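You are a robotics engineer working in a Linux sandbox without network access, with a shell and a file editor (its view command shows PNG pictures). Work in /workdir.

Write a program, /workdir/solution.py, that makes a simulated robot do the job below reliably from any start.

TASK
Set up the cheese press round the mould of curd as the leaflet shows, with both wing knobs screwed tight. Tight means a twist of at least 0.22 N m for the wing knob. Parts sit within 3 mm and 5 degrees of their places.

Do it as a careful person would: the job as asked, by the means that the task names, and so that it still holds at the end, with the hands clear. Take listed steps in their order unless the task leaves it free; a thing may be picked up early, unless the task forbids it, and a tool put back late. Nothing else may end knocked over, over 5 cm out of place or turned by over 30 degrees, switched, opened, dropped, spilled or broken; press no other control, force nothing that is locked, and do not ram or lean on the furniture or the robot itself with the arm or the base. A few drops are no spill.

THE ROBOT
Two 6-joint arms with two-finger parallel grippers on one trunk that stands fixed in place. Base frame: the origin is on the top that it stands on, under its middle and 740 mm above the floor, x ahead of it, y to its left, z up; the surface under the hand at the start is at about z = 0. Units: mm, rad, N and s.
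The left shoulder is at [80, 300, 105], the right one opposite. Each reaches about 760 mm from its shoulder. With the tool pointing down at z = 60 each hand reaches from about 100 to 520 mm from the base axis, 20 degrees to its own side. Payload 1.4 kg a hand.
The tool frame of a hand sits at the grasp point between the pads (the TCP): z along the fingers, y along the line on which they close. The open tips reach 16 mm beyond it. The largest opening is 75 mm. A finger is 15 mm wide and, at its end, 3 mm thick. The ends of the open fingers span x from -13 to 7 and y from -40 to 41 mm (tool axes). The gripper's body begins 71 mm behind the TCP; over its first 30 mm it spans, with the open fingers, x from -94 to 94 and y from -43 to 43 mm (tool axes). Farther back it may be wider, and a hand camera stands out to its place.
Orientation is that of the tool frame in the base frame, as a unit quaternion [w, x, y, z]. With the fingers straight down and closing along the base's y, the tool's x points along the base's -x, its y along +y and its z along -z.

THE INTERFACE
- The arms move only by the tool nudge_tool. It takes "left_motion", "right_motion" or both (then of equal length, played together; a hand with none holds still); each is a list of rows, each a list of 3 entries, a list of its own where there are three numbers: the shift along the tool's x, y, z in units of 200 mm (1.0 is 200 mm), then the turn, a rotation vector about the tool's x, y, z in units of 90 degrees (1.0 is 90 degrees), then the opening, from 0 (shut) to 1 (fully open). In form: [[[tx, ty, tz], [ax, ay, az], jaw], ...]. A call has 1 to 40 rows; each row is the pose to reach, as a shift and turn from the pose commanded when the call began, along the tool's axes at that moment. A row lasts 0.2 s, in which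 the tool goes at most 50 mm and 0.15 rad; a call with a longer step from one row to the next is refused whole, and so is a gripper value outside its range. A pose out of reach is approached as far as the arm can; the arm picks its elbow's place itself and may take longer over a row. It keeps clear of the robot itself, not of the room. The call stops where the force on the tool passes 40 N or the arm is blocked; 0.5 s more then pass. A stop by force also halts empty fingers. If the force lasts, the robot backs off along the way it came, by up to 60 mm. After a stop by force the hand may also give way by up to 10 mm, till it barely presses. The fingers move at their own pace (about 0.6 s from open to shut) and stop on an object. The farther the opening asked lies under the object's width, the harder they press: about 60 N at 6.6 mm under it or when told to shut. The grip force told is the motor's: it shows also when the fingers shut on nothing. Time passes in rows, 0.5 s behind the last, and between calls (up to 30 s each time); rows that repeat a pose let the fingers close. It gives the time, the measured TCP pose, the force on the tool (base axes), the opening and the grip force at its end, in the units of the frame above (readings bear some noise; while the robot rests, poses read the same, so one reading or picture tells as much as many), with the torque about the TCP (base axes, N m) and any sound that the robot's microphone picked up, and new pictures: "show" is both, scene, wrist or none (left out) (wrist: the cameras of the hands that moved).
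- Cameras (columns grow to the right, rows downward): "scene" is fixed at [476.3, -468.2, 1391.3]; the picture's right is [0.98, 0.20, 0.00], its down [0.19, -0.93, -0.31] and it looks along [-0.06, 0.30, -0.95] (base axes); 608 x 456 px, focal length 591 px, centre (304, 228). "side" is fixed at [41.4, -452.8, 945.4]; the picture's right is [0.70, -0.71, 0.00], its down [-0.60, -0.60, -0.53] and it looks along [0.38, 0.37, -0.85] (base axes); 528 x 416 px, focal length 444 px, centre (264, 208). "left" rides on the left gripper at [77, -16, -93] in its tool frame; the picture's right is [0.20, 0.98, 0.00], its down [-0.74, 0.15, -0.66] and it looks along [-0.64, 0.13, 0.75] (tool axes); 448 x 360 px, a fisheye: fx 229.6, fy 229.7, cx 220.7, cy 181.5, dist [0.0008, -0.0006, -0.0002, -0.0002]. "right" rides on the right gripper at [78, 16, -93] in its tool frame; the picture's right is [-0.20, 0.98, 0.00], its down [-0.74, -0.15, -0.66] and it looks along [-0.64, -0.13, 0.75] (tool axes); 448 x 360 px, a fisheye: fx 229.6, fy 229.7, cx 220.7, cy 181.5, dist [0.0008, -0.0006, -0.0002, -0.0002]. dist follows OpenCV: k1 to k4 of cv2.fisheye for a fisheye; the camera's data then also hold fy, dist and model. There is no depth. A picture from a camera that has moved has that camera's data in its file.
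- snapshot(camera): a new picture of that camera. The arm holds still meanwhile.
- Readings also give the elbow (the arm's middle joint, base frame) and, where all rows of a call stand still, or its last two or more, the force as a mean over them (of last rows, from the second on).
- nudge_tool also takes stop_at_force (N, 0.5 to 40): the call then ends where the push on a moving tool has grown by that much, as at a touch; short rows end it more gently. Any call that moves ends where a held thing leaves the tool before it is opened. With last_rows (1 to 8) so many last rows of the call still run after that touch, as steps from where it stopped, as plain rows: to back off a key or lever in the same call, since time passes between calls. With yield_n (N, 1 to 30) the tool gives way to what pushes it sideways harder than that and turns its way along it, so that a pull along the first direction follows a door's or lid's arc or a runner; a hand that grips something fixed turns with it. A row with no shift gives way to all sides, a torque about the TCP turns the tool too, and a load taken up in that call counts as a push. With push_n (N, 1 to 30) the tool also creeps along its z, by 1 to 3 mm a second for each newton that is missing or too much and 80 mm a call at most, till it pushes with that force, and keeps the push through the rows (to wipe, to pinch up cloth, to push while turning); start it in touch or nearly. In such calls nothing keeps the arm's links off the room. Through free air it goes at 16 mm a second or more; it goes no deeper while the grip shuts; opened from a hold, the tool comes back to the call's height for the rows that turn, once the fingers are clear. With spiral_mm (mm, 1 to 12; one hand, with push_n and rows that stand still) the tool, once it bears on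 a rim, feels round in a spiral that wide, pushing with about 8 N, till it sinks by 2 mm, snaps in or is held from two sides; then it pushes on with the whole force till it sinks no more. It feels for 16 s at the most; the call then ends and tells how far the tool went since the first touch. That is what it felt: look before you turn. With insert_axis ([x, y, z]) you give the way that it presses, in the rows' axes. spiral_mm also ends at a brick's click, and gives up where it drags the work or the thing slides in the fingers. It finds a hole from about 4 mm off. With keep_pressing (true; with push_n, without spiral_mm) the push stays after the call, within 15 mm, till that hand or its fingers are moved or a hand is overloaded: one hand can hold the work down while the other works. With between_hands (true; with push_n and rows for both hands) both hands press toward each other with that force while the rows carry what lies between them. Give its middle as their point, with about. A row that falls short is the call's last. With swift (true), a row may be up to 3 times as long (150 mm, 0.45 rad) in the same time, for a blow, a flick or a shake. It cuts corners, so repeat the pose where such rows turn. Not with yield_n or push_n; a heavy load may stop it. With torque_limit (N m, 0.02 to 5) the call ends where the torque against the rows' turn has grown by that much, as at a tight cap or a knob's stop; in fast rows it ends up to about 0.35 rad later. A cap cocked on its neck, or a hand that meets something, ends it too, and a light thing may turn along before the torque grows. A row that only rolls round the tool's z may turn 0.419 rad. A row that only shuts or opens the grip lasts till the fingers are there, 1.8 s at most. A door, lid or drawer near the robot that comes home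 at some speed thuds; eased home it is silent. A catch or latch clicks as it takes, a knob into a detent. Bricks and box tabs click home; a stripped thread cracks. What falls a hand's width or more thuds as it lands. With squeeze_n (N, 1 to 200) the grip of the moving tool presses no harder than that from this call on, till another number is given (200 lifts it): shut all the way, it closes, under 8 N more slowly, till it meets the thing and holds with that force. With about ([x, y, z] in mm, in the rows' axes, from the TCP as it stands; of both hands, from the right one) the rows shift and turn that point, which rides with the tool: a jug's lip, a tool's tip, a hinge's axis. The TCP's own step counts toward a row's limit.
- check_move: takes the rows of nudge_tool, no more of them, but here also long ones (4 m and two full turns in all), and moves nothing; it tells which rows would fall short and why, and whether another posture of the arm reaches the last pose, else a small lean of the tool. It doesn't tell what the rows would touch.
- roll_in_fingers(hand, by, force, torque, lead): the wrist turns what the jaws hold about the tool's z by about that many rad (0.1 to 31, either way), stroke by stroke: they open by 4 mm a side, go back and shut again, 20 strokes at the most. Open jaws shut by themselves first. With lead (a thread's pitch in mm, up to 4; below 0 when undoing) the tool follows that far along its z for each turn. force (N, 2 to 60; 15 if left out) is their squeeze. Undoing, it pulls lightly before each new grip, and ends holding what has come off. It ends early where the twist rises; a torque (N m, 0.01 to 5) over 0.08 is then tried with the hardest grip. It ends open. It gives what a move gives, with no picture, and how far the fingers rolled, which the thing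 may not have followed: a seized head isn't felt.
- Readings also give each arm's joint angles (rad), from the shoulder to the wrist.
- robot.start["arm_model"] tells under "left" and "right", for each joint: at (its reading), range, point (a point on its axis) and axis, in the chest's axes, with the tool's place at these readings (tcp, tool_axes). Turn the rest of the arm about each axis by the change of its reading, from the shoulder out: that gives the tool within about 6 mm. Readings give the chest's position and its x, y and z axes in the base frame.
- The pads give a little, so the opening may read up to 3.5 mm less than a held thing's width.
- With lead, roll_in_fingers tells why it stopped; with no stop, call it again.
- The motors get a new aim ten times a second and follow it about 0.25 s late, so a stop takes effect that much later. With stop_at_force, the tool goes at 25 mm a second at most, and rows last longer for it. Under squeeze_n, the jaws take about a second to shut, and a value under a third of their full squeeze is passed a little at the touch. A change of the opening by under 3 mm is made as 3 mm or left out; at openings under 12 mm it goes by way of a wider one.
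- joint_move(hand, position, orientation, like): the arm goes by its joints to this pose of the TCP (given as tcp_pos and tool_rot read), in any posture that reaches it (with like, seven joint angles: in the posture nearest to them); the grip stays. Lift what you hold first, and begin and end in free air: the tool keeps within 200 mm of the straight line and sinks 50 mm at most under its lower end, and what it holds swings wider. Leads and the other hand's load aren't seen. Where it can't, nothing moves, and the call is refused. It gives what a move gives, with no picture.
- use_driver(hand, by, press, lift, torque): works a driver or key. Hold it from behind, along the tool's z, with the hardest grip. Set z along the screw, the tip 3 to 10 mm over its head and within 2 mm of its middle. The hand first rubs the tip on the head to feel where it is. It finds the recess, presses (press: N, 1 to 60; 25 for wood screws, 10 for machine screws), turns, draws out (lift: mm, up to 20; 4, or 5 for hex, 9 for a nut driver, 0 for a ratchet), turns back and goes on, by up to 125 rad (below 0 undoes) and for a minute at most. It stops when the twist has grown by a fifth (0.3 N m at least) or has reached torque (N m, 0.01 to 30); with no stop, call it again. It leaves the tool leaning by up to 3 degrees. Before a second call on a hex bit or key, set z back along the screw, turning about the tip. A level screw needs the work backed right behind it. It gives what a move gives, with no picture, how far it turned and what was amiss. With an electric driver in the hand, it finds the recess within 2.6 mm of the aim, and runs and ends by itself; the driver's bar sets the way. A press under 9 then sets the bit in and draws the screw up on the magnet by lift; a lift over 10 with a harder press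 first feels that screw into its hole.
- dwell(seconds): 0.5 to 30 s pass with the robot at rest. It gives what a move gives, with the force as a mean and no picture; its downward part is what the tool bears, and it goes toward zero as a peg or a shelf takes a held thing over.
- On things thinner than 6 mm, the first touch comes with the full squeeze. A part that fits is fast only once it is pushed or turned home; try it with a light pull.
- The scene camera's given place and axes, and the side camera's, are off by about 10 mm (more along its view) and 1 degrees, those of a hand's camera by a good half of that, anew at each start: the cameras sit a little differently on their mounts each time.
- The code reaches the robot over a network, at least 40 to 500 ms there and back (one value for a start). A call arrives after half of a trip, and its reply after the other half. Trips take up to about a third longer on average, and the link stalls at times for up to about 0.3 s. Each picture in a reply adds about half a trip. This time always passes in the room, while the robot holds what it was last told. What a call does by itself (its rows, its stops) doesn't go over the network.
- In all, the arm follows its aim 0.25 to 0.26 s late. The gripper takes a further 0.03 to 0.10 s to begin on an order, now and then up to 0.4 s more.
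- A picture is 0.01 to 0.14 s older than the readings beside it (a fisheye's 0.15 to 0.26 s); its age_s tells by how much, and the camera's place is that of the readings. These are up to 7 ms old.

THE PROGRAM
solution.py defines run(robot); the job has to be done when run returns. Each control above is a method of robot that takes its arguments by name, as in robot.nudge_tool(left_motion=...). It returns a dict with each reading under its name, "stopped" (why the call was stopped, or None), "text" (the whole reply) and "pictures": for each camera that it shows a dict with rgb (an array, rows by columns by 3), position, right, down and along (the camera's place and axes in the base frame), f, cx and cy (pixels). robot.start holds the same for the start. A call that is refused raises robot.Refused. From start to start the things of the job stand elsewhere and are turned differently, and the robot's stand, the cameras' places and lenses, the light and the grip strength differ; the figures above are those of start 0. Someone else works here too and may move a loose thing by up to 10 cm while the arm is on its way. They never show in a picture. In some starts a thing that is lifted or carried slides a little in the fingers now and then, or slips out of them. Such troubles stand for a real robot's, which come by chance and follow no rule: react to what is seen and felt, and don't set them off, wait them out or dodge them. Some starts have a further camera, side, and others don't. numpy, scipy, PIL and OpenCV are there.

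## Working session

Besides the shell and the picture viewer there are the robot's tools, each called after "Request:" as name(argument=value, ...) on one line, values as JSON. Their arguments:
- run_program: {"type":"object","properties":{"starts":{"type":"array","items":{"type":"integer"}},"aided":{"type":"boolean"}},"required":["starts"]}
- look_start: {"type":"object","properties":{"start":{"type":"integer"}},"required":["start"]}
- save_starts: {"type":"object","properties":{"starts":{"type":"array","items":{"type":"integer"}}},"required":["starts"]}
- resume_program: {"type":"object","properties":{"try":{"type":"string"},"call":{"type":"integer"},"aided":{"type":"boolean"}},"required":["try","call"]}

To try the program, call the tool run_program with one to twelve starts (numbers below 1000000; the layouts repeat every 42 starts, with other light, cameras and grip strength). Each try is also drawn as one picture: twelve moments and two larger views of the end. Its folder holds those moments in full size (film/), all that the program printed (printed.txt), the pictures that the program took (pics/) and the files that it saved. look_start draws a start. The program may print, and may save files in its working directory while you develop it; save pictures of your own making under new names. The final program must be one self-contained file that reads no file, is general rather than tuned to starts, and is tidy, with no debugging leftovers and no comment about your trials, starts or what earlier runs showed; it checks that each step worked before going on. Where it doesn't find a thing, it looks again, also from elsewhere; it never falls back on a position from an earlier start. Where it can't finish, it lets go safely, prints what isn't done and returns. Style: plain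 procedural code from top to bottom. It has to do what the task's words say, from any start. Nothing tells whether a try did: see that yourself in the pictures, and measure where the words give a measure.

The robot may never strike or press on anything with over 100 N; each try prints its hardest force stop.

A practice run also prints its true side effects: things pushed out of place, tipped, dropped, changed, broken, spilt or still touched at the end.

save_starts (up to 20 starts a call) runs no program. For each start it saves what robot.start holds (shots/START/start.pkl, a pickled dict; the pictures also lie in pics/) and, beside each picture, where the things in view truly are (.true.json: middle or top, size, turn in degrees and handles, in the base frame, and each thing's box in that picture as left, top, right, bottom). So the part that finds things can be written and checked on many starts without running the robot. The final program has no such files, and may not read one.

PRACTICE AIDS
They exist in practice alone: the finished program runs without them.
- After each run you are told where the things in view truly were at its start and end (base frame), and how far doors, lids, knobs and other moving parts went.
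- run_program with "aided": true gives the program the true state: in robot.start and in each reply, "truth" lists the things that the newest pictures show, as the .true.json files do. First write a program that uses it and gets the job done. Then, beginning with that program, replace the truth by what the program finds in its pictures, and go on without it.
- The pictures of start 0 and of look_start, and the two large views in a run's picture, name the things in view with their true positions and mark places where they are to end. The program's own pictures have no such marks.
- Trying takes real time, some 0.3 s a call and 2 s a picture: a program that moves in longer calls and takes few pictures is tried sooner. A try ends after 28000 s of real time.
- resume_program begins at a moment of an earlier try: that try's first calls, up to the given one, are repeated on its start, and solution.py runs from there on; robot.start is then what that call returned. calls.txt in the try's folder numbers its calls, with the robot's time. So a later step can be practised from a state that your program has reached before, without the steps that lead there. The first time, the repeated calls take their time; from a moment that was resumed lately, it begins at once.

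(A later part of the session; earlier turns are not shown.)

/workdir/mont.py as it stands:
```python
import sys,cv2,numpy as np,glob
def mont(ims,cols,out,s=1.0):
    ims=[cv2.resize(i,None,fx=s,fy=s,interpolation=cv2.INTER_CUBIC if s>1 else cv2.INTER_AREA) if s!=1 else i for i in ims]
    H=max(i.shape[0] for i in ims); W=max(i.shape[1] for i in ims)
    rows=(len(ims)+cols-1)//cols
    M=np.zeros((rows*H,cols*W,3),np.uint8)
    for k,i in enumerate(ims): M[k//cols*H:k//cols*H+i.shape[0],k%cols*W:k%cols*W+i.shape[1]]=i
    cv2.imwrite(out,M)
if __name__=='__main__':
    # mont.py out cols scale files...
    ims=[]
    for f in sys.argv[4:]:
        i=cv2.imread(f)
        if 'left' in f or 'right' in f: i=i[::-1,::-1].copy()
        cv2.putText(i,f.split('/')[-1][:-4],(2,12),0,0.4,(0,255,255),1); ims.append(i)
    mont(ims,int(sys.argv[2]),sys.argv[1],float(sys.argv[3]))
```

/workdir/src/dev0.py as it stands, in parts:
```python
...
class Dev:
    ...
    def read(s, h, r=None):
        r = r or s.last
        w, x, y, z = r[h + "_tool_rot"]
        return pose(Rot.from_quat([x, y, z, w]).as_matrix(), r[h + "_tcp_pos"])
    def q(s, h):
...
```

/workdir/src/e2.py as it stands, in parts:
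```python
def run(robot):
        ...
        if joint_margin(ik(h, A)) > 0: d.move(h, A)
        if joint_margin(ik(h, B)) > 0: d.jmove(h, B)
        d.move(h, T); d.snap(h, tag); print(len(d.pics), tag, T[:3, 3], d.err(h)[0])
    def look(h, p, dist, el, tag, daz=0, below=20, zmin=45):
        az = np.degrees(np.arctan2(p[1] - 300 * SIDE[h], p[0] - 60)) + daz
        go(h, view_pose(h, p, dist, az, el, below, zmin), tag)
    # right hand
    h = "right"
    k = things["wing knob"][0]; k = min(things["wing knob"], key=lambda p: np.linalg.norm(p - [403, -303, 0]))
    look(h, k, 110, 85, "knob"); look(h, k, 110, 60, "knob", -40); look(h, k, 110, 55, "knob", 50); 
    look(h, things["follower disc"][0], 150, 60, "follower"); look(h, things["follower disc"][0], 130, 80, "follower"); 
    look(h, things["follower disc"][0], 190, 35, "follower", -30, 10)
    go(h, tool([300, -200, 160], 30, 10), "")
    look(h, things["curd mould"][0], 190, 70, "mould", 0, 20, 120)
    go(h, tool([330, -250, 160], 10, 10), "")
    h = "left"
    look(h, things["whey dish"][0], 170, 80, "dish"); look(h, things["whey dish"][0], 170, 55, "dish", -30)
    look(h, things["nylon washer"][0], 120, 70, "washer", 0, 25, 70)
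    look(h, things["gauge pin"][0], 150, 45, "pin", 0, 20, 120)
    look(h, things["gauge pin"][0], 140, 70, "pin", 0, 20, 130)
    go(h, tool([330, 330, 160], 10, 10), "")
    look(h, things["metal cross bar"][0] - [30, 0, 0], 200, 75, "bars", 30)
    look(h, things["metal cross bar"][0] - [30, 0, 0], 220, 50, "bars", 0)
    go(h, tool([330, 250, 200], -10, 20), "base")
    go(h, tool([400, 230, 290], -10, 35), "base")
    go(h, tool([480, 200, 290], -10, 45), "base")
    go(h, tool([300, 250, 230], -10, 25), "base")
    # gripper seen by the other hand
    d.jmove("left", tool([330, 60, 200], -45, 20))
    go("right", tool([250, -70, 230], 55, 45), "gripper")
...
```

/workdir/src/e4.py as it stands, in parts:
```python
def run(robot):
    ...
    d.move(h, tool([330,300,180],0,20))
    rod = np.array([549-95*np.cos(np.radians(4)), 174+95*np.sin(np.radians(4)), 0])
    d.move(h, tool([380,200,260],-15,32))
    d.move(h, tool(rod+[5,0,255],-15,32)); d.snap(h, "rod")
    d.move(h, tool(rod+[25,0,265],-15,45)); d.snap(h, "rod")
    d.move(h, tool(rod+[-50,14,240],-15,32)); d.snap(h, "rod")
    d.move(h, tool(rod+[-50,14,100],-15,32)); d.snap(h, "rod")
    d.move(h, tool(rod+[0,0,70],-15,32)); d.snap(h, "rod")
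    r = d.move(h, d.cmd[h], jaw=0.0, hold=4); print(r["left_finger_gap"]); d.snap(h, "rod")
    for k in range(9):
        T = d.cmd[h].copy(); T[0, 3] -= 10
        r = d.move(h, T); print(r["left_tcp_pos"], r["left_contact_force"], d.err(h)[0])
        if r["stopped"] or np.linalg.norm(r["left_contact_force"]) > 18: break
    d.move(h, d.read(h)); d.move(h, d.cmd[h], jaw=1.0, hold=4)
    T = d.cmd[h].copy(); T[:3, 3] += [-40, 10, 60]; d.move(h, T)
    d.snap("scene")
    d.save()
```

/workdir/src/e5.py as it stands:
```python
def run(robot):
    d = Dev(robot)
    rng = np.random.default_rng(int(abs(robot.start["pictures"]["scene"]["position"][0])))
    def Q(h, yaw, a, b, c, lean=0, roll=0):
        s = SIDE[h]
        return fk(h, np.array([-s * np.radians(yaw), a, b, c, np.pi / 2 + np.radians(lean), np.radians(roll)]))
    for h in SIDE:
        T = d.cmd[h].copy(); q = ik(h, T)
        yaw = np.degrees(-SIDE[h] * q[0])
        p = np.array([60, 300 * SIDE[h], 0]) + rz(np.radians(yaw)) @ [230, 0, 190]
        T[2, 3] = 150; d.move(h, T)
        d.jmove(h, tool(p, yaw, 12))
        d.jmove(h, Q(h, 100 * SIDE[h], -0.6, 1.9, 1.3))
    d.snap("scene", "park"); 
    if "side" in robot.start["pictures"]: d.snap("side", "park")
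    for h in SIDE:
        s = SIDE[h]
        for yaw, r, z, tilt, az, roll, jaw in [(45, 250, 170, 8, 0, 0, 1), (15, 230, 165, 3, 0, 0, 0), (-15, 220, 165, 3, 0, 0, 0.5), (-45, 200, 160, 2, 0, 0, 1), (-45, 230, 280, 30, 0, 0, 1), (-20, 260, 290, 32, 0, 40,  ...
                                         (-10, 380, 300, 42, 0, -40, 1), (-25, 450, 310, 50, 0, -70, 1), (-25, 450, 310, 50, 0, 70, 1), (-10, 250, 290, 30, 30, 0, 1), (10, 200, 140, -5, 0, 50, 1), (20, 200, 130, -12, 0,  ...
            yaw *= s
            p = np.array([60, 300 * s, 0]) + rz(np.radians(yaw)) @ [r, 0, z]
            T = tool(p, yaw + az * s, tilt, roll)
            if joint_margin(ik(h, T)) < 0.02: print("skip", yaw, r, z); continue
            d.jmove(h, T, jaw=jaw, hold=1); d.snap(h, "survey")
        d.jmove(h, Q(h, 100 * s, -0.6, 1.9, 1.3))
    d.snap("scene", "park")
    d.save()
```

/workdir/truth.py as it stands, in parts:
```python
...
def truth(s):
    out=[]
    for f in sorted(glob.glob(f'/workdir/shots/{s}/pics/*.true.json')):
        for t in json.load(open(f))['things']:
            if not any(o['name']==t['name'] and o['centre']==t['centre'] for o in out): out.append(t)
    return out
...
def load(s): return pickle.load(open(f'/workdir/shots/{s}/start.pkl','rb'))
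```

```bash
cd /workdir; cat > src/a_math.py <<'E'
"""Sets up the cheese press: dish, mould, follower, block, wooden bar, springs, metal bar, washers, knobs and pin.

Every part has a small solid model. One Kalman filter holds the poses of the parts, the cameras and both hands, and is
corrected by fitting the models' edges to the pictures. The same models serve to choose grasps and collision-free paths.
Lengths are in mm and angles in rad.
"""
from types import SimpleNamespace as Record

import cv2
import numpy as np
from scipy.spatial import ConvexHull
from scipy.spatial.transform import Rotation

cv2.setNumThreads(1)
DEG = np.pi / 180
UP = np.array([0.0, 0.0, 1.0])


# ---------------------------------------------------------------- poses

def rot(vector):
    return cv2.Rodrigues(np.asarray(vector, float))[0]


def rotvec(R):
    return Rotation.from_matrix(R).as_rotvec()


def rx(angle):
    return rot([angle, 0, 0])


def ry(angle):
    return rot([0, angle, 0])


def rz(angle):
    return rot([0, 0, angle])


def pose(R=None, p=(0, 0, 0)):
    T = np.eye(4)
    if R is not None:
        T[:3, :3] = R
    T[:3, 3] = p
    return T


def shift(x, y, z):
    return pose(p=(x, y, z))


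def inv(T):
    return pose(T[:3, :3].T, -T[:3, :3].T @ T[:3, 3])


def apply(T, points):
    return points @ T[:3, :3].T + T[:3, 3]


def norm(vectors):
    return np.sqrt((np.asarray(vectors) ** 2).sum(-1))


def unit(vectors):
    vectors = np.asarray(vectors, float)
    return vectors / np.maximum(norm(vectors), 1e-9)[..., None]


def wrap(angle, period=2 * np.pi):
    return (angle + period / 2) % period - period / 2


def heading(vector):
    return np.arctan2(vector[1], vector[0])


def angle_between(a, b):
    return np.arccos(np.clip(unit(a) @ unit(b), -1, 1))


def turn_onto(a, b):
    """The smallest rotation that takes direction a to direction b."""
    return rot(unit(np.cross(a, b)) * angle_between(a, b))


def blend(A, B, t):
    return pose(A[:3, :3] @ rot(t * rotvec(A[:3, :3].T @ B[:3, :3])), A[:3, 3] + t * (B[:3, 3] - A[:3, 3]))


# ---------------------------------------------------------------- arm kinematics

SIDE = {"left": 1.0, "right": -1.0}
OTHER = {"left": "right", "right": "left"}
JOINT_LOW = np.array([-2.583, -1.535, 0.035, -1.535, 0.035, -2.059])
JOINT_HIGH = np.array([3.019, 2.059, 3.054, 1.535, 3.106, 2.059])
UPPER_ARM, FOREARM, FOREARM_BEND, WRIST = 264.0, np.hypot(245.0, 60.0), np.arctan2(60.0, 245.0), 74.0
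WRIST_TO_TCP = np.array([44.0, 0.0, 166.4])
DOWN = np.diag([-1.0, 1.0, -1.0])


def arm_foot(hand):
    return np.array([60.0, 300.0 * SIDE[hand], 0.0])


def arm_points(hand, q):
    """Shoulder, elbow, first and second wrist joint, and the tool pose, for joint angles of shape (..., 6)."""
    s, q = SIDE[hand], np.moveaxis(np.asarray(q, float), -1, 0)[..., None]
    out = np.cos(q[0]) * [1, 0, 0] - s * np.sin(q[0]) * [0, 1, 0]
    side = np.cross(UP, out)
    pitch, lean, roll = q[1] + q[2] + q[3], s * (q[4] - np.pi / 2), s * q[5]
    along = [out * np.sin(a) + UP * np.cos(a) for a in (q[1], q[1] + q[2] - FOREARM_BEND, pitch)]
    shoulder = arm_foot(hand) + 20 * out + 105 * UP
    elbow = shoulder + UPPER_ARM * along[0]
    knuckle = elbow + FOREARM * along[1]
    wrist = knuckle + WRIST * along[2]
    z = along[2] * np.cos(lean) + side * np.sin(lean)
    x0 = np.cross(side, along[2])
    x = x0 * np.cos(roll) - np.cross(z, x0) * np.sin(roll)
    T = np.zeros(z.shape[:-1] + (4, 4))
    T[..., :3, :3] = np.stack([x, np.cross(z, x), z], -1)
    T[..., :3, 3], T[..., 3, 3] = wrist + T[..., :3, :3] @ WRIST_TO_TCP, 1
    return shoulder, elbow, knuckle, wrist, T


def fk(hand, q):
    return arm_points(hand, q)[-1]


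def ik(hand, T):
    """Joint angles for tool poses of shape (..., 4, 4); NaN where the arm is too short."""
    s, R = SIDE[hand], T[..., :3, :3]
    w = T[..., :3, 3] - R @ WRIST_TO_TCP - arm_foot(hand) - 105 * UP
    yaw = np.arctan2(w[..., 1], w[..., 0])
    c, n = np.cos(yaw)[..., None], np.sin(yaw)[..., None]
    out, side, up = c * R[..., 0, :] + n * R[..., 1, :], c * R[..., 1, :] - n * R[..., 0, :], R[..., 2, :]
    lean = np.arcsin(np.clip(side[..., 2], -1, 1))
    pitch = np.pi - np.arctan2(out[..., 2], -up[..., 2])
    roll = np.arctan2(-side[..., 0], side[..., 1])
    r = np.hypot(w[..., 0], w[..., 1]) - 20 - WRIST * np.sin(pitch)
    z = w[..., 2] - WRIST * np.cos(pitch)
    with np.errstate(invalid="ignore"):
        bend = np.arccos((r * r + z * z - UPPER_ARM ** 2 - FOREARM ** 2) / (2 * UPPER_ARM * FOREARM))
    q1 = np.arctan2(r, z) - np.arctan2(FOREARM * np.sin(bend), UPPER_ARM + FOREARM * np.cos(bend))
    q2 = bend + FOREARM_BEND
    return np.stack([-s * yaw, q1, q2, pitch - q1 - q2, np.pi / 2 + s * lean, s * roll], -1)


def joint_room(q):
    """How far the nearest joint is from its end; a nearly straight elbow counts as an end."""
    room = np.minimum(np.minimum(q - JOINT_LOW, JOINT_HIGH - q).min(-1), 0.5 * (q[..., 2] - FOREARM_BEND - 0.2))
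    return np.nan_to_num(room, nan=-1.0)


def arm_jacobian(hand, q):
    """Shift and turn of the tool, in its own axes, for each joint."""
    steps = inv(fk(hand, q)) @ fk(hand, q + 1e-4 * np.eye(6))
    return np.vstack([steps[:, :3, 3].T, steps[:, 2, 1], steps[:, 0, 2], steps[:, 1, 0]]) / 1e-4
E
cat > src/b_shapes.py <<'E'


# ---------------------------------------------------------------- solid models
# A piece is a pair: its solids, and its edges as rows of (point, direction, radius, weight). An edge with a radius is the
# outline of a round wire about that point, and so depends on where the camera is.

EDGE_STEP = 1.5


def edge_rows(points, directions, radius=0.0, weight=1.0):
    n = len(points)
    return np.column_stack([points, unit(np.broadcast_to(directions, (n, 3))), np.broadcast_to(radius, n), np.full(n, weight)])


def line(a, b, radius=(0.0, 0.0), weight=1.0):
    a, b = np.asarray(a, float), np.asarray(b, float)
    n = max(1, int(norm(b - a) / EDGE_STEP))
    t = (np.arange(n) + 0.5) / n
    return edge_rows(a + t[:, None] * (b - a), b - a, radius[0] + t * (radius[1] - radius[0]), weight)


def circle(r, z, x=0.0, y=0.0, radius=0.0, weight=1.0):
    a = np.linspace(0, 2 * np.pi, max(12, int(2 * np.pi * r / EDGE_STEP)), endpoint=False)
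    points = np.column_stack([x + r * np.cos(a), y + r * np.sin(a), np.full(len(a), z)])
    return edge_rows(points, np.column_stack([-np.sin(a), np.cos(a), 0 * a]), radius, weight)


def drawn(*edges):
    return [], list(edges)


def hoop(r, z, thickness, weight=1.0):
    return drawn(circle(r, z, radius=thickness / 2, weight=weight), circle(r, z, radius=-thickness / 2, weight=weight))


def tube(r, z0, z1, bore=0.0, x=0.0, y=0.0, top=None, weights=(1.0, 1.0, 1.0)):
    """An upright cylinder, cone or pipe; the weights are those of its foot, its sides and its top."""
    top = r if top is None else top
    edges = [circle(r, z0, x, y, weight=weights[0]), circle(top, z1, x, y, weight=weights[2])]
    edges += [line((x, y, z0), (x, y, z1), (s * r, s * top), weights[1]) for s in (-1, 1)]
    if bore:
        edges += [circle(bore, z0, x, y, weight=weights[0]), circle(bore + top - r, z1, x, y, weight=weights[2])]
    solid = Record(planes=None, x=x, y=y, r=min(r, top), wide=max(r, top), bore=bore, z0=z0, z1=z1,
                   corners=np.vstack([edges[0][::4, :3], edges[1][::4, :3]]))
    return [solid], edges


def hull(corners, weight=1.0):
    corners = np.array(corners, float)
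    h = ConvexHull(corners)
    planes = h.equations[np.unique(h.equations.round(3), axis=0, return_index=True)[1]]
    edges = [line(*corners[np.delete(h.simplices[i], k)], weight=weight)
             for i, near in enumerate(h.neighbors) for k, j in enumerate(near)
             if i < j and h.equations[i, :3] @ h.equations[j, :3] < 0.97]
    return [Record(planes=planes, corners=corners)], edges


def box(xs, ys, zs, weight=1.0):
    return hull([(x, y, z) for x in xs for y in ys for z in zs], weight)


def model(*pieces):
    solids = [solid for piece in pieces for solid in piece[0]]
    edges = np.vstack([edge for piece in pieces for edge in piece[1]])
    corners = np.vstack([solid.corners for solid in solids])
    middle = (corners.min(0) + corners.max(0)) / 2
    return Record(solids=solids, edges=edges[edges[:, 7] > 0], corners=corners, middle=middle,
                  radius=norm(corners - middle).max() + 1)


def solid_distance(solid, p):
    """Distance from points to a solid, below zero inside; somewhat too small off a hull's corners."""
    if solid.planes is not None:
        return (p @ solid.planes[:, :3].T + solid.planes[:, 3]).max(-1)
    r = np.hypot(p[..., 0] - solid.x, p[..., 1] - solid.y)
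    radial = np.maximum(r - solid.wide, solid.bore - r) if solid.bore else r - solid.wide
    axial = np.maximum(solid.z0 - p[..., 2], p[..., 2] - solid.z1)
    return np.hypot(np.maximum(radial, 0), np.maximum(axial, 0)) + np.minimum(np.maximum(radial, axial), 0)


def length_inside(solid, eye, points):
    """How far each line of sight from the eye to the points runs inside a solid."""
    ray = points - eye + 1e-7
    if solid.planes is not None:
        rate = ray @ solid.planes[:, :3].T
        t = -(solid.planes[:, :3] @ eye + solid.planes[:, 3]) / (rate + 1e-12)
        enter, leave = np.where(rate < 0, t, 0).max(1), np.where(rate >= 0, t, 1).min(1)
        return np.maximum(np.minimum(leave, 1) - np.maximum(enter, 0), 0) * norm(ray)
    ta, tb = (solid.z0 - eye[2]) / ray[:, 2], (solid.z1 - eye[2]) / ray[:, 2]
    enter, leave = np.maximum(np.minimum(ta, tb), 0), np.minimum(np.maximum(ta, tb), 1)
    off = eye[:2] - (solid.x, solid.y)
    a = (ray[:, :2] ** 2).sum(1)
    nearest = -(ray[:, :2] @ off) / a
    total = 0
    for r, sign in ((solid.r - 0.3, 1), (solid.bore + 0.3, -1))[:2 if solid.bore else 1]:
        half = np.sqrt(np.maximum(nearest ** 2 - (off @ off - r * r) / a, 0))
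        total = total + sign * np.maximum(np.minimum(leave, nearest + half) - np.maximum(enter, nearest - half), 0)
    return total * norm(ray)
E
cat > src/c_models.py <<'E'


D = dict(bh=22.0, ringR=59.0, ringz=24.0, ringt=5.0, rodx=95.0, rodr=4.0, colr=7.0, colz=27.0, bx=125.0, by=75.0, rodtop=224.0,
         dishb=55.0, disht=60.0, dishh=21.0, dishw=2.0, iringR=48.0, iringz=4.0, iringt=4.0, spw=11.0, spz=15.0,
         mr=45.0, mh=72.0, mw=3.0, curd=50.0, fr=41.0, fh=6.0, fbr=20.0, fbh=36.0, fpr=5.0, fph=45.0,
         kr=28.0, kh=26.0, kb=6.0, wx=115.0, wy=16.0, wh=19.0, whole=5.0, mx=115.0, my=14.0, mz=10.0, mhole=5.0, mmid=6.0, holex=95.0,
         sr=11.0, sh=38.0, sb=5.0, war=13.0, wah=5.0, wab=5.0, pr=4.5, phr=9.0, phz=66.0, ph=86.0,
         hubr=9.5, hubh=13.0, hubb=4.0, wt=4.0, w0=7.0, w1=24.0, wz0=3.0, wz1=13.0, wz2=24.0, wz3=22.0,
         pbh=10.0, sockr=10.0, sockx=75.0, socky=28.0, restx=50.0, resty=50.0, restw=5.0, resth=14.0, restc=5.0,
         f_tx0=1.0, f_tx1=-7.0, f_ty=2.5, f_tz=16.0, f_kx0=0.0, f_kx1=-14.0, f_ky=7.5, f_kz=-6.0, f_bx0=0.0, f_bx1=-55.0, f_by=24.5, f_bz=-50.0)


def build_models(D):
    d = Record(**D)
    rods = [piece for x in (-d.rodx, d.rodx) for piece in (tube(d.rodr, d.bh, d.rodtop, x=x, weights=(0, 1, 1)), tube(d.colr, d.bh, d.colz, x=x, weights=(.5, .5, .5)))]
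    wing = [(d.w0, d.wz0), (d.w0, d.wz2), (d.w1, d.wz3), (d.w1, d.wz1), (d.w0 + 2, d.wz0)]
    M = dict(
        base=model(box((-d.bx, d.bx), (-d.by, d.by), (0, d.bh), 0.6), hoop(d.ringR, d.ringz, d.ringt), *rods),
        dish=model(tube(d.dishb, 0, d.dishh, d.dishb - d.dishw, top=d.disht), tube(d.dishb - 1, 0, 2, weights=(0, 0, 0)), hoop(d.iringR, d.iringz, d.iringt, 0.5),
                   box((-d.spw, d.spw), (-76, -59), (d.spz, d.dishh))),
        mould=model(tube(d.mr, 0, d.mh, d.mr - d.mw), tube(d.mr - d.mw, 0, d.curd, weights=(0, 0, 0.3))),
        follower=model(tube(d.fr, 0, d.fh), tube(d.fbr, d.fh, d.fbh), tube(d.fpr, d.fbh, d.fph, weights=(.5, .5, .5))),
        block=model(tube(d.kr, 0, d.kh, d.kb)),
        wooden_bar=model(box((-d.wx, d.wx), (-d.wy, d.wy), (0, d.wh)), drawn(*[circle(d.whole, z, x) for x in (-d.holex, d.holex) for z in (0, d.wh)])),
        metal_bar=model(box((-d.mx, d.mx), (-d.my, d.my), (0, d.mz)), drawn(*[circle(r, z, x) for x, r in ((-d.holex, d.mhole), (0, d.mmid), (d.holex, d.mhole)) for z in (0, d.mz)])),
        spring=model(tube(d.sr, 0, d.sh, d.sb)),
        washer=model(tube(d.war, 0, d.wah, d.wab)),
        pin=model(tube(d.pr, 0, d.phz), tube(d.phr, d.phz, d.ph)),
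        knob=model(tube(d.hubr, 0, d.hubh, d.hubb), *[hull([(s * x, y, z) for x, z in wing for y in (-d.wt, d.wt)]) for s in (-1, 1)]),
        board=model(box((-100, 100), (-55, 55), (0, d.pbh)), tube(d.sockr, d.pbh, 35, 5.5, d.sockx, d.socky)),
        rest=model(*[box((x - d.restw, x + d.restw), (-d.resty, d.resty), (0, d.resth)) for x in (-d.restx, d.restx)], box((-d.restx, d.restx), (-d.restc, d.restc), (0, d.resth))),
    )
    for s, name in ((1, "finger_a"), (-1, "finger_b")):
        tip = [(x, s * y, d.f_tz) for x in (d.f_tx0, d.f_tx1) for y in (0, d.f_ty)]
        knee = [(x, s * y, d.f_kz) for x in (d.f_kx0, d.f_kx1) for y in (0, d.f_ky)]
        root = [(x, s * y, d.f_bz) for x in (d.f_bx0, d.f_bx1) for y in (0, d.f_by)]
        top = [(x, s * y, -72) for x in (d.f_bx0 + 2, -92) for y in (0, d.f_by + 1)]
        a, b = hull(tip + knee), hull(knee + root)
        for piece in (a, b):
            piece[1][:] = [e for e in piece[1] if abs(e[0, 5]) > 0.3 or e[0, 2] > 15]
        M[name] = model(a, b, hull(root + top, 0))
    M["palm"] = model(box((-94, 3), (-50, 50), (-100, -66), 0), tube(34, -180, -100, x=-44, weights=(0, 0, 0)), hull([(x + dx, y, z) for x, z in ((-15, -105), (70, -100)) for dx in (-4, 4) for y in (-4, 4)] + [(0, 0, -110)], 0))
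    return M


MODELS = build_models(D)
E
cat > src/d_vision.py <<'E'


# ---------------------------------------------------------------- what is where: frames and their uncertainty

frames = {}
belief = Record(cov=np.zeros((0, 0)))


def new_block(sigmas):
    """Makes room in the filter for further unknowns and returns their indices."""
    n, k = len(belief.cov), len(sigmas)
    cov = np.zeros((n + k, n + k))
    cov[:n, :n], cov[n:, n:] = belief.cov, np.diag(np.square(sigmas))
    belief.cov = cov
    return np.arange(n, n + k)


def reset_block(block, cov):
    belief.cov[block, :], belief.cov[:, block] = 0, 0
    belief.cov[np.ix_(block, block)] = cov


def spread(T, sideways, height, lean, yaw):
    """Covariance, in the axes of the pose T, of errors along and about the room's axes."""
    R = np.kron(np.eye(2), T[:3, :3])
    return R.T @ np.diag(np.square([sideways, sideways, height, lean, lean, yaw]) + 1e-12) @ R


def world(name):
    return np.eye(4) if name is None else world(frames[name].parent) @ frames[name].T


def put(name, T, sigmas, parent=None, kind=None):
    """Declares a frame to be at the pose T in the room, fixed to a parent, with these errors (see spread)."""
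    if name not in frames:
        frames[name] = Record(kind=kind, block=new_block(np.zeros(6)), arm=None, seen=0.0)
    frame = frames[name]
    frame.parent, frame.T = parent, inv(world(parent)) @ T
    reset_block(frame.block, spread(T, *sigmas))


def loosen(name, *sigmas):
    block = frames[name].block
    belief.cov[np.ix_(block, block)] += spread(world(name), *sigmas)


def chain(name):
    return [] if name is None else [name] + chain(frames[name].parent)


def nudge_frames(step):
    for name, frame in frames.items():
        if frame.arm is not None:
            frame.arm.errors = frame.arm.errors + step[frame.block]
            locate_hand(name)
        elif len(frame.block) and step[frame.block].any():
            frame.T = frame.T @ pose(rot(step[frame.block[3:]]), step[frame.block[:3]])


def remember():
    return belief.cov.copy(), {name: (f.T, f.arm and f.arm.errors) for name, f in frames.items()}


def restore(memory):
    belief.cov = memory[0].copy()
    for name, (T, errors) in memory[1].items():
        frames[name].T = T
        if errors is not None:
            frames[name].arm.errors = errors


# ---------------------------------------------------------------- pictures and model edges

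def make_view(camera, picture):
    """A picture with its colour gradients: one channel of brightness, two of hue."""
    rgb = cv2.GaussianBlur(picture["rgb"].astype(np.float32), (0, 0), 0.7)
    level = rgb.mean(2, keepdims=True) + 20
    grey = cv2.GaussianBlur(level, (0, 0), 2.5)[..., None]
    hue = cv2.GaussianBlur((rgb + 20) / level, (0, 0), 2.0)
    gradients = []
    for dx, dy in ((1, 0), (0, 1)):
        g = cv2.Scharr(rgb, cv2.CV_32F, dx, dy, scale=1 / 32) / grey
        light = g.mean(2, keepdims=True)
        tint = g - light * hue
        gradients.append(np.dstack([light, 1.3 * (tint[..., 0] - tint[..., 2]), 2.0 * tint[..., 1]]))
    gx, gy = gradients
    tensor = np.dstack([(gx * gx).sum(2), (gx * gy).sum(2), (gy * gy).sum(2)])
    return Record(camera=camera, rgb=rgb, tensor=tensor, maps=None, fisheye=picture.get("model") == "fisheye",
                  f=picture["f"], centre=np.array([picture["cx"], picture["cy"]]) - 0.5, size=np.array(rgb.shape[1::-1]))


def project(view, points):
    """Pixels of points given in the camera's axes."""
    if view.fisheye:
        off = np.maximum(np.hypot(points[..., 0], points[..., 1]), 1e-9)
        return view.centre + points[..., :2] * (view.f * np.arctan2(off, points[..., 2]) / off)[..., None]
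    return view.centre + points[..., :2] * (view.f / np.maximum(points[..., 2], 1e-3))[..., None]


def in_picture(view, pixels, border=3):
    inside = ((pixels > border) & (pixels < view.size - 1 - border)).all(-1)
    return inside & (norm(pixels - view.centre) < 236 - border) if view.fisheye else inside


def hidden(eye, points, skip=()):
    """Which points of the room are hidden from the eye by the things and the arms."""
    covered = np.zeros(len(points), bool)
    ray, length = unit(points - eye), norm(points - eye)
    for name, frame in frames.items():
        if frame.kind is None or name in skip:
            continue
        shape, back = MODELS[frame.kind], inv(world(name))
        centre = apply(inv(back), shape.middle) - eye
        near = np.flatnonzero(~covered & (norm(centre - ray * np.clip(ray @ centre, 0, length)[:, None]) < shape.radius))
        for solid in shape.solids if len(near) else ():
            covered[near] |= length_inside(solid, apply(back, eye), apply(back, points[near])) > 0.6
    for centre, radius in arm_occluders(eye):
        covered |= norm(centre - eye - ray * np.clip(ray @ (centre - eye), 0, length)[:, None]) < radius
    return covered


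def model_edges(kind, eye, focal, spacing):
    """Edge points, directions and weights of a model seen from an eye in its own axes, about `spacing` pixels apart."""
    shape = MODELS[kind]
    per_sample = EDGE_STEP * focal / max(norm(shape.middle - eye) - 0.4 * shape.radius, 40)
    edges = shape.edges[::max(1, int(round(spacing / per_sample)))]
    centre, direction, radius = edges[:, :3], edges[:, 3:6], edges[:, 6:7]
    to_eye = eye - centre
    to_eye -= direction * (to_eye * direction).sum(1, keepdims=True)
    sine = np.minimum(np.abs(radius) / np.maximum(norm(to_eye), 1e-6)[:, None], 1)
    points = centre + radius * np.sqrt(1 - sine ** 2) * np.cross(direction, unit(to_eye)) + np.abs(radius) * sine * unit(to_eye)
    return points, direction, edges[:, 7]


def outline(view, name, spacing=2.5):
    """The edge points of a thing that the view should show."""
    T, camera = world(name), world(view.camera)
    points, directions, weights = model_edges(frames[name].kind, apply(inv(T), camera[:3, 3]), view.f, spacing)
    local = apply(inv(camera) @ T, points)
    keep = in_picture(view, project(view, local))
    keep[keep] = ~hidden(camera[:3, 3], apply(T, points[keep]))
    return Record(view=view, name=name, points=points[keep], directions=directions[keep], weights=weights[keep])


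def linearise(edges):
    """Pixels and normals of an outline, and how its pixels move with each unknown of the filter."""
    view, T = edges.view, world(edges.name)
    back = inv(world(view.camera))
    points = apply(T, edges.points)
    local = apply(back, points)
    pixels = project(view, local)
    slope = np.stack([(project(view, local + 0.01 * axis) - pixels) / 0.01 for axis in back[:3, :3].T], -1)
    tangent = np.einsum("nij,nj->ni", slope, edges.directions @ T[:3, :3].T)
    normals = unit(tangent)[:, ::-1] * [1, -1]
    jacobian = np.zeros((len(points), 2, len(belief.cov)))
    carriers, viewers = chain(edges.name), chain(view.camera)
    for name in set(carriers) ^ set(viewers):
        frame, F = frames[name], world(name)
        if len(frame.block):
            along = slope @ F[:3, :3]
            twist = np.concatenate([along, np.cross(apply(inv(F), points)[:, None], along)], -1)
            jacobian[:, :, frame.block] = (1 if name in carriers else -1) * (twist if frame.arm is None else twist @ frame.arm.gain)
    facing = np.minimum(1, 1.5 * norm(tangent) / norm(slope.reshape(-1, 6)) * np.sqrt(2))
    return pixels, normals, jacobian, edges.weights * facing


def edge_strength(tensor, nx, ny):
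    """Contrast across the normal (nx, ny), lessened where the picture's edge runs another way."""
    across = np.maximum(tensor[..., 0] * nx * nx + 2 * tensor[..., 1] * nx * ny + tensor[..., 2] * ny * ny, 0)
    return np.sqrt(across) * (across / (tensor[..., 0] + tensor[..., 2] + 1e-5)) ** 2


def trust(strength):
    return strength ** 2 / (strength ** 2 + 0.06 ** 2)


def nearest_edges(view, pixels, normals, reach):
    """For each pixel the offset along its normal to the likeliest edge of the picture, and the trust in that edge."""
    offsets = np.arange(-np.ceil(2.5 * reach) - 1, np.ceil(2.5 * reach) + 1.1, 0.5)
    at = (pixels[:, None] + offsets[:, None] * normals[:, None]).astype(np.float32)
    s = edge_strength(cv2.remap(view.tensor, at[..., 0], at[..., 1], cv2.INTER_CUBIC), normals[:, :1], normals[:, 1:])
    before, mid, after = s[:, :-4], s[:, 2:-2], s[:, 4:]
    peak = (mid >= s[:, 1:-3]) & (mid > s[:, 3:-1])
    where = offsets[2:-2] + np.clip(0.5 * (before - after) / np.minimum(before - 2 * mid + after, -1e-9), -0.5, 0.5)
    best = (peak * trust(mid) * mid ** 0.5 * np.exp(-0.5 * (where / reach) ** 2)).argmax(1)
    rows = np.arange(len(pixels))
    return where[rows, best], (peak * trust(mid))[rows, best]


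def agreement(edges):
    """The share of an outline that lies on edges of the picture."""
    if len(edges.points) < 6:
        return 0.0
    pixels, normals, _, weights = linearise(edges)
    offset, found = nearest_edges(edges.view, pixels, normals, 1.0)
    return float(weights @ (found * np.exp(-0.5 * (offset / 0.9) ** 2)) / weights.sum())


def refine(outlines, start=None, reaches=(2.5, 2.0, 1.5, 1.0, 0.8, 0.8)):
    """One iterated Kalman update, which pulls the outlines onto the edges of their pictures."""
    outlines = [edges for edges in outlines if len(edges.points) >= 6]
    if not outlines:
        return
    n = len(belief.cov)
    total = np.zeros(n) if start is None else start.copy()
    nudge_frames(total)
    for reach in reaches:
        information, pull = np.zeros((n, n)), np.zeros(n)
        for edges in outlines:
            pixels, normals, jacobian, weights = linearise(edges)
            offset, found = nearest_edges(edges.view, pixels, normals, reach)
            used = np.flatnonzero(jacobian.any((0, 1)))
            rows = np.einsum("ni,nij->nj", normals, jacobian[:, :, used])
            weights = weights * found / (1 + (offset / reach) ** 2) ** 2
            weights *= 1 / (0.6 ** 2 * (1 + weights.sum() / 60))
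            information[np.ix_(used, used)] += (rows.T * weights) @ rows
            pull[used] += (rows.T * weights) @ (offset + rows @ total[used])
        cov = np.linalg.solve(np.eye(n) + belief.cov @ information, belief.cov)
        step = cov @ pull - total
        nudge_frames(step)
        total += step
    belief.cov = (cov + cov.T) / 2


def edge_maps(view):
    """Trust in an edge near each pixel, for eight directions, less what any place thereabouts would score."""
    if view.maps is None:
        maps = []
        for a in np.arange(8) * np.pi / 8:
            m = cv2.GaussianBlur(cv2.dilate(trust(edge_strength(view.tensor, np.cos(a), np.sin(a))).astype(np.float32), np.ones((2, 2))), (0, 0), 1.0)
            maps.append(m - 0.7 * cv2.blur(m, (25, 25)))
        view.maps = np.pad(np.array(maps), ((0, 0), (1, 1), (1, 1)))
    return view.maps


def map_scores(view, pixels, normals, weights):
    """Mean edge score of outlines given as pixels of shape (..., n, 2)."""
    maps = edge_maps(view)
    direction = np.round(np.arctan2(normals[..., 1], normals[..., 0]) * 8 / np.pi).astype(int) % 8
    x, y = (np.clip(pixels[..., k] + 2, 0, view.size[k] + 1).astype(int) for k in (0, 1))
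    return maps[direction, y, x] @ weights / weights.sum()


def first_guesses(outlines, count=4):
    """Steps of the filter that bring the outlines of one view near its edges, from a search along the main uncertainties."""
    view = outlines[0].view
    pixels, normals, jacobian, weights = (np.concatenate(part) for part in zip(*map(linearise, outlines)))
    used = np.flatnonzero(jacobian.any((0, 1)))
    if not len(used):
        return [None]
    pick = np.unique(np.linspace(0, len(pixels) - 1, 160).astype(int))
    pixels, normals, jacobian, weights = pixels[pick], normals[pick], jacobian[pick][:, :, used], weights[pick]
    values, vectors = np.linalg.eigh(belief.cov[np.ix_(used, used)])
    root = vectors * np.sqrt(np.maximum(values, 0))
    across = np.einsum("ni,nij->nj", normals, jacobian) @ root
    sizes, modes = np.linalg.svd(across / np.sqrt(len(pixels)), full_matrices=False)[1:]
    if sizes[0] < 0.8:
        return [None]
    sizes, modes = sizes[:6], modes[:6][sizes[:6] > 0.3]
    sizes = sizes[:len(modes)]
    motion = np.moveaxis(jacobian @ (root @ modes.T), -1, 0).reshape(len(modes), -1).astype(np.float32)

    def rate(z):
        moved = pixels.astype(np.float32) + (z.astype(np.float32) @ motion).reshape(len(z), -1, 2)
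        return map_scores(view, moved, normals, weights) - 0.004 * (z ** 2).sum(1)

    step = 1.3
    while np.prod(2 * np.floor(3 * sizes[:3] / step) + 1) > 30000:
        step *= 1.1
    axes = [np.arange(-int(3 * s / step), int(3 * s / step) + 1) * step / s if k < 3 else [0.0] for k, s in enumerate(sizes)]
    grid = np.stack(np.meshgrid(*axes, indexing="ij"), -1).reshape(-1, len(sizes))
    scores = np.concatenate([rate(part) for part in np.array_split(grid, len(grid) // 3000 + 1)])
    found, random = [], np.random.default_rng(0)
    for _ in range(3 * count):
        z = grid[scores.argmax()]
        scores[norm((grid - z) * sizes) < 2.2 * step] = -9
        for scale in (2.0, 1.5, 1.0, 0.7, 0.5):
            trials = z + np.vstack([0 * z, random.normal(size=(100, len(z))) * np.minimum(scale / sizes, 0.5 * scale)])
            rates = rate(trials)
            z = trials[rates.argmax()]
        found.append((rates.max(), z))
    found.sort(key=lambda item: -item[0])
    gain = belief.cov[:, used] @ (vectors / np.sqrt(np.maximum(values, 1e-14)) * (values > 1e-14)) @ modes.T
    kept = []
    for score, z in found:
        if score > 0.7 * found[0][0] - 0.02 and all(norm((z - other) * sizes) > 1.5 for other in kept):
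            kept.append(z)
    return [gain @ z for z in kept[:count]]


def match(view, names, least=0.0):
    """Fits these things to a view and returns how well they agree with it; a fit worse than `least` is undone."""
    before, best = remember(), (least, None)
    outlines = [edges for edges in (outline(view, name) for name in names) if len(edges.points) >= 6]
    if not outlines:
        return 0.0
    for guess in first_guesses(outlines):
        if guess is not None:
            nudge_frames(guess)
            outlines = [outline(view, edges.name) for edges in outlines]
            restore(before)
        refine(outlines, guess)
        score = np.average([agreement(edges) for edges in outlines], weights=[np.sqrt(len(e.points) + 1e-9) for e in outlines])
        if score > best[0]:
            best = score, remember()
        restore(before)
    if best[1] is None:
        return 0.0
    restore(best[1])
    return best[0]
E
cat > src/e_hand.py <<'E'


# ---------------------------------------------------------------- the hands in the filter

CAMERA_MOUNT = {"left": pose(rot([-0.5991, -0.4877, 1.304]), (77.5, -16.0, -93.5)),
                "right": pose(rot([-0.5151, -0.6324, 1.6898]), (77.5, 16.0, -93.5))}
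ARM_SIGMAS = np.r_[[15, 15, 15], np.full(3, 3 * DEG)]


def add_hand(hand, q, gap):
    arm = Record(q=q, errors=np.zeros(6), gain=None)
    frames[hand] = Record(kind="palm", parent=None, T=None, block=new_block(ARM_SIGMAS), arm=arm)
    locate_hand(hand)
    put(hand + " camera", world(hand) @ CAMERA_MOUNT[hand], (4, 4, 0.6 * DEG, 0.6 * DEG), hand)
    for finger in "ab":
        frames[f"{hand} finger {finger}"] = Record(kind="finger_" + finger, parent=hand, T=None, block=np.zeros(0, int), arm=None)
    set_gap(hand, gap)


def set_gap(hand, gap):
    frames[hand + " finger a"].T, frames[hand + " finger b"].T = shift(0, gap / 2, 0), shift(0, -gap / 2, 0)


def locate_hand(hand):
    frame = frames[hand]
    frame.T = fk(hand, frame.arm.q) @ pose(rot(frame.arm.errors[3:]), frame.arm.errors[:3])
    frame.arm.gain = np.eye(6)


def arm_occluders(eye):
    return []
E
cat > dev.py <<'E'
import sys,glob,pickle,json,time,os
sys.path.insert(0,'/workdir')
_files=[f for f in sorted(glob.glob('/workdir/src/[a-z]_*.py'))]
for _f in _files: exec(compile(open(_f).read(),_f,'exec'))
from mont import mont
np.set_printoptions(precision=2,suppress=True,linewidth=170)
KIND={'cheese press base':'base','whey dish':'dish','curd mould':'mould','follower disc':'follower','pusher block':'block','wooden pressing bar':'wooden_bar','metal cross bar':'metal_bar','press spring':'spring','nylon washer':'washer','wing knob':'knob','gauge pin':'pin','peg board':'board','bar rest':'rest','leaflet':'leaflet'}
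def true_pose(t):
    k=KIND[t['name']]; c=np.array(t['centre']); yaw=t['yaw']*DEG
    if t['tilt']>60:
        R=rz(yaw)@rx(np.pi/2); return pose(R,np.r_[c[:2],t['size'][1]/2]-R@[0,0,t['size'][2]/2])
    T=pose(rz(yaw),[c[0],c[1],t['foot_top_z'][0]])
    if k=='dish': T=T@shift(0,8,0)
    return T
def all_truth(s,extra=()):
    import truth as tr
    out=tr.truth(s%42 if s!=60 else 60)
    for t in extra:
        if not any(o['name']==t['name'] and np.linalg.norm(np.array(o['centre'])-t['centre'])<3 for o in out): out.append(t)
    return out
def clear():
    frames.clear(); belief.cov=np.zeros((0,0))
def put_truth(things,sig=(0.4,0.2,0.1*DEG,0.4*DEG)):
    names=[]
    for t in things:
        k=KIND[t['name']]
        if k not in MODELS or 3<t['tilt']<60: continue
        n=k if k not in('spring','washer','knob') else f"{k} {1+sum(x.startswith(k) for x in names)}"
        if n in names: continue
        put(n,true_pose(t),sig,None,k); names.append(n)
    return names
def read_q(r,h):
    w,x,y,z=r[h+'_tool_rot']; T=pose(Rotation.from_quat([x,y,z,w]).as_matrix(),r[h+'_tcp_pos']); return ik(h,T)
def draw(view,names,s=2,rgb=None,crop=None,gamma=0.8):
    im=(np.clip((view.rgb if rgb is None else rgb)/255.,0,1)**gamma*255).astype(np.uint8)[...,::-1]
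    im=cv2.resize(im,None,fx=s,fy=s,interpolation=cv2.INTER_CUBIC)
    for n in names:
        e=outline(view,n)
        if len(e.points)<1: continue
        px=linearise(e)[0]
        for p in px: cv2.circle(im,tuple(((p+0.5)*s*16-8).astype(int)),10 if s<3 else 16,(0,255,0),-1,cv2.LINE_AA,4)
    if crop is not None:
        c,r=crop; x0,y0=int((c[0]-r)*s),int((c[1]-r)*s); w=int(2*r*s)
        im=cv2.copyMakeBorder(im,w,w,w,w,0)[y0+w:y0+2*w,x0+w:x0+2*w]
    return im[::-1,::-1].copy() if view.fisheye else im
def campose(p): 
    U,_,V=np.linalg.svd(np.array([p['right'],p['down'],p['along']]).T); return pose(U@V,p['position'])
E
cat > t1.py <<'E'
from dev import *
L=pickle.load(open('runs/009_start4/pics.pkl','rb'))
things=all_truth(4,[t for p in L for t in p['reading'].get('truth',[])])
ims=[]
for p in L[3:15:2]:
    clear(); names=put_truth(things); h=p['cam']
    add_hand(h,read_q(p['reading'],h),p['reading'][h+'_finger_gap'])
    v=make_view(h+' camera',p['pic']); t=time.time()
    F=[h+' finger a',h+' finger b']
    s0=match(v,F); s=match(v,names)
    print(round(s0,2),round(s,2),frames[h].arm.errors[:3],frames[h].arm.errors[3:]/DEG,(inv(CAMERA_MOUNT[h])@frames[h+' camera'].T)[:3,3],round(time.time()-t,2))
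    ims.append(draw(v,names+F,1.4,p['pic']['rgb']))
mont(ims,3,'v/a.png')
E
OMP_NUM_THREADS=1 python3 t1.py
```

```text
0.5 0.59 [ 1.29  0.81 -4.51] [-0.38 -1.77  1.17] [ 0.44  2.09 -3.36] 0.23
0.41 0.55 [ 3.26 -1.26 -2.84] [ 0.33 -2.58  2.76] [-4.03  4.6  -1.16] 0.28
0.46 0.61 [ 4.58 -2.81 -7.55] [ 0.72 -1.28  2.89] [-3.78  4.18 -1.06] 0.18
0.43 0.54 [ 0.1   0.27 -2.94] [ 0.19 -0.68  1.33] [-1.26  3.78 -4.04] 0.14
0.46 0.59 [  5.36  -0.9  -11.47] [ 1.44 -0.81  3.61] [-6.17  4.25  0.42] 0.16
0.41 0.54 [0.36 2.66 4.39] [-0.01 -0.86  1.2 ] [ -1.38   5.55 -10.29] 0.28
```

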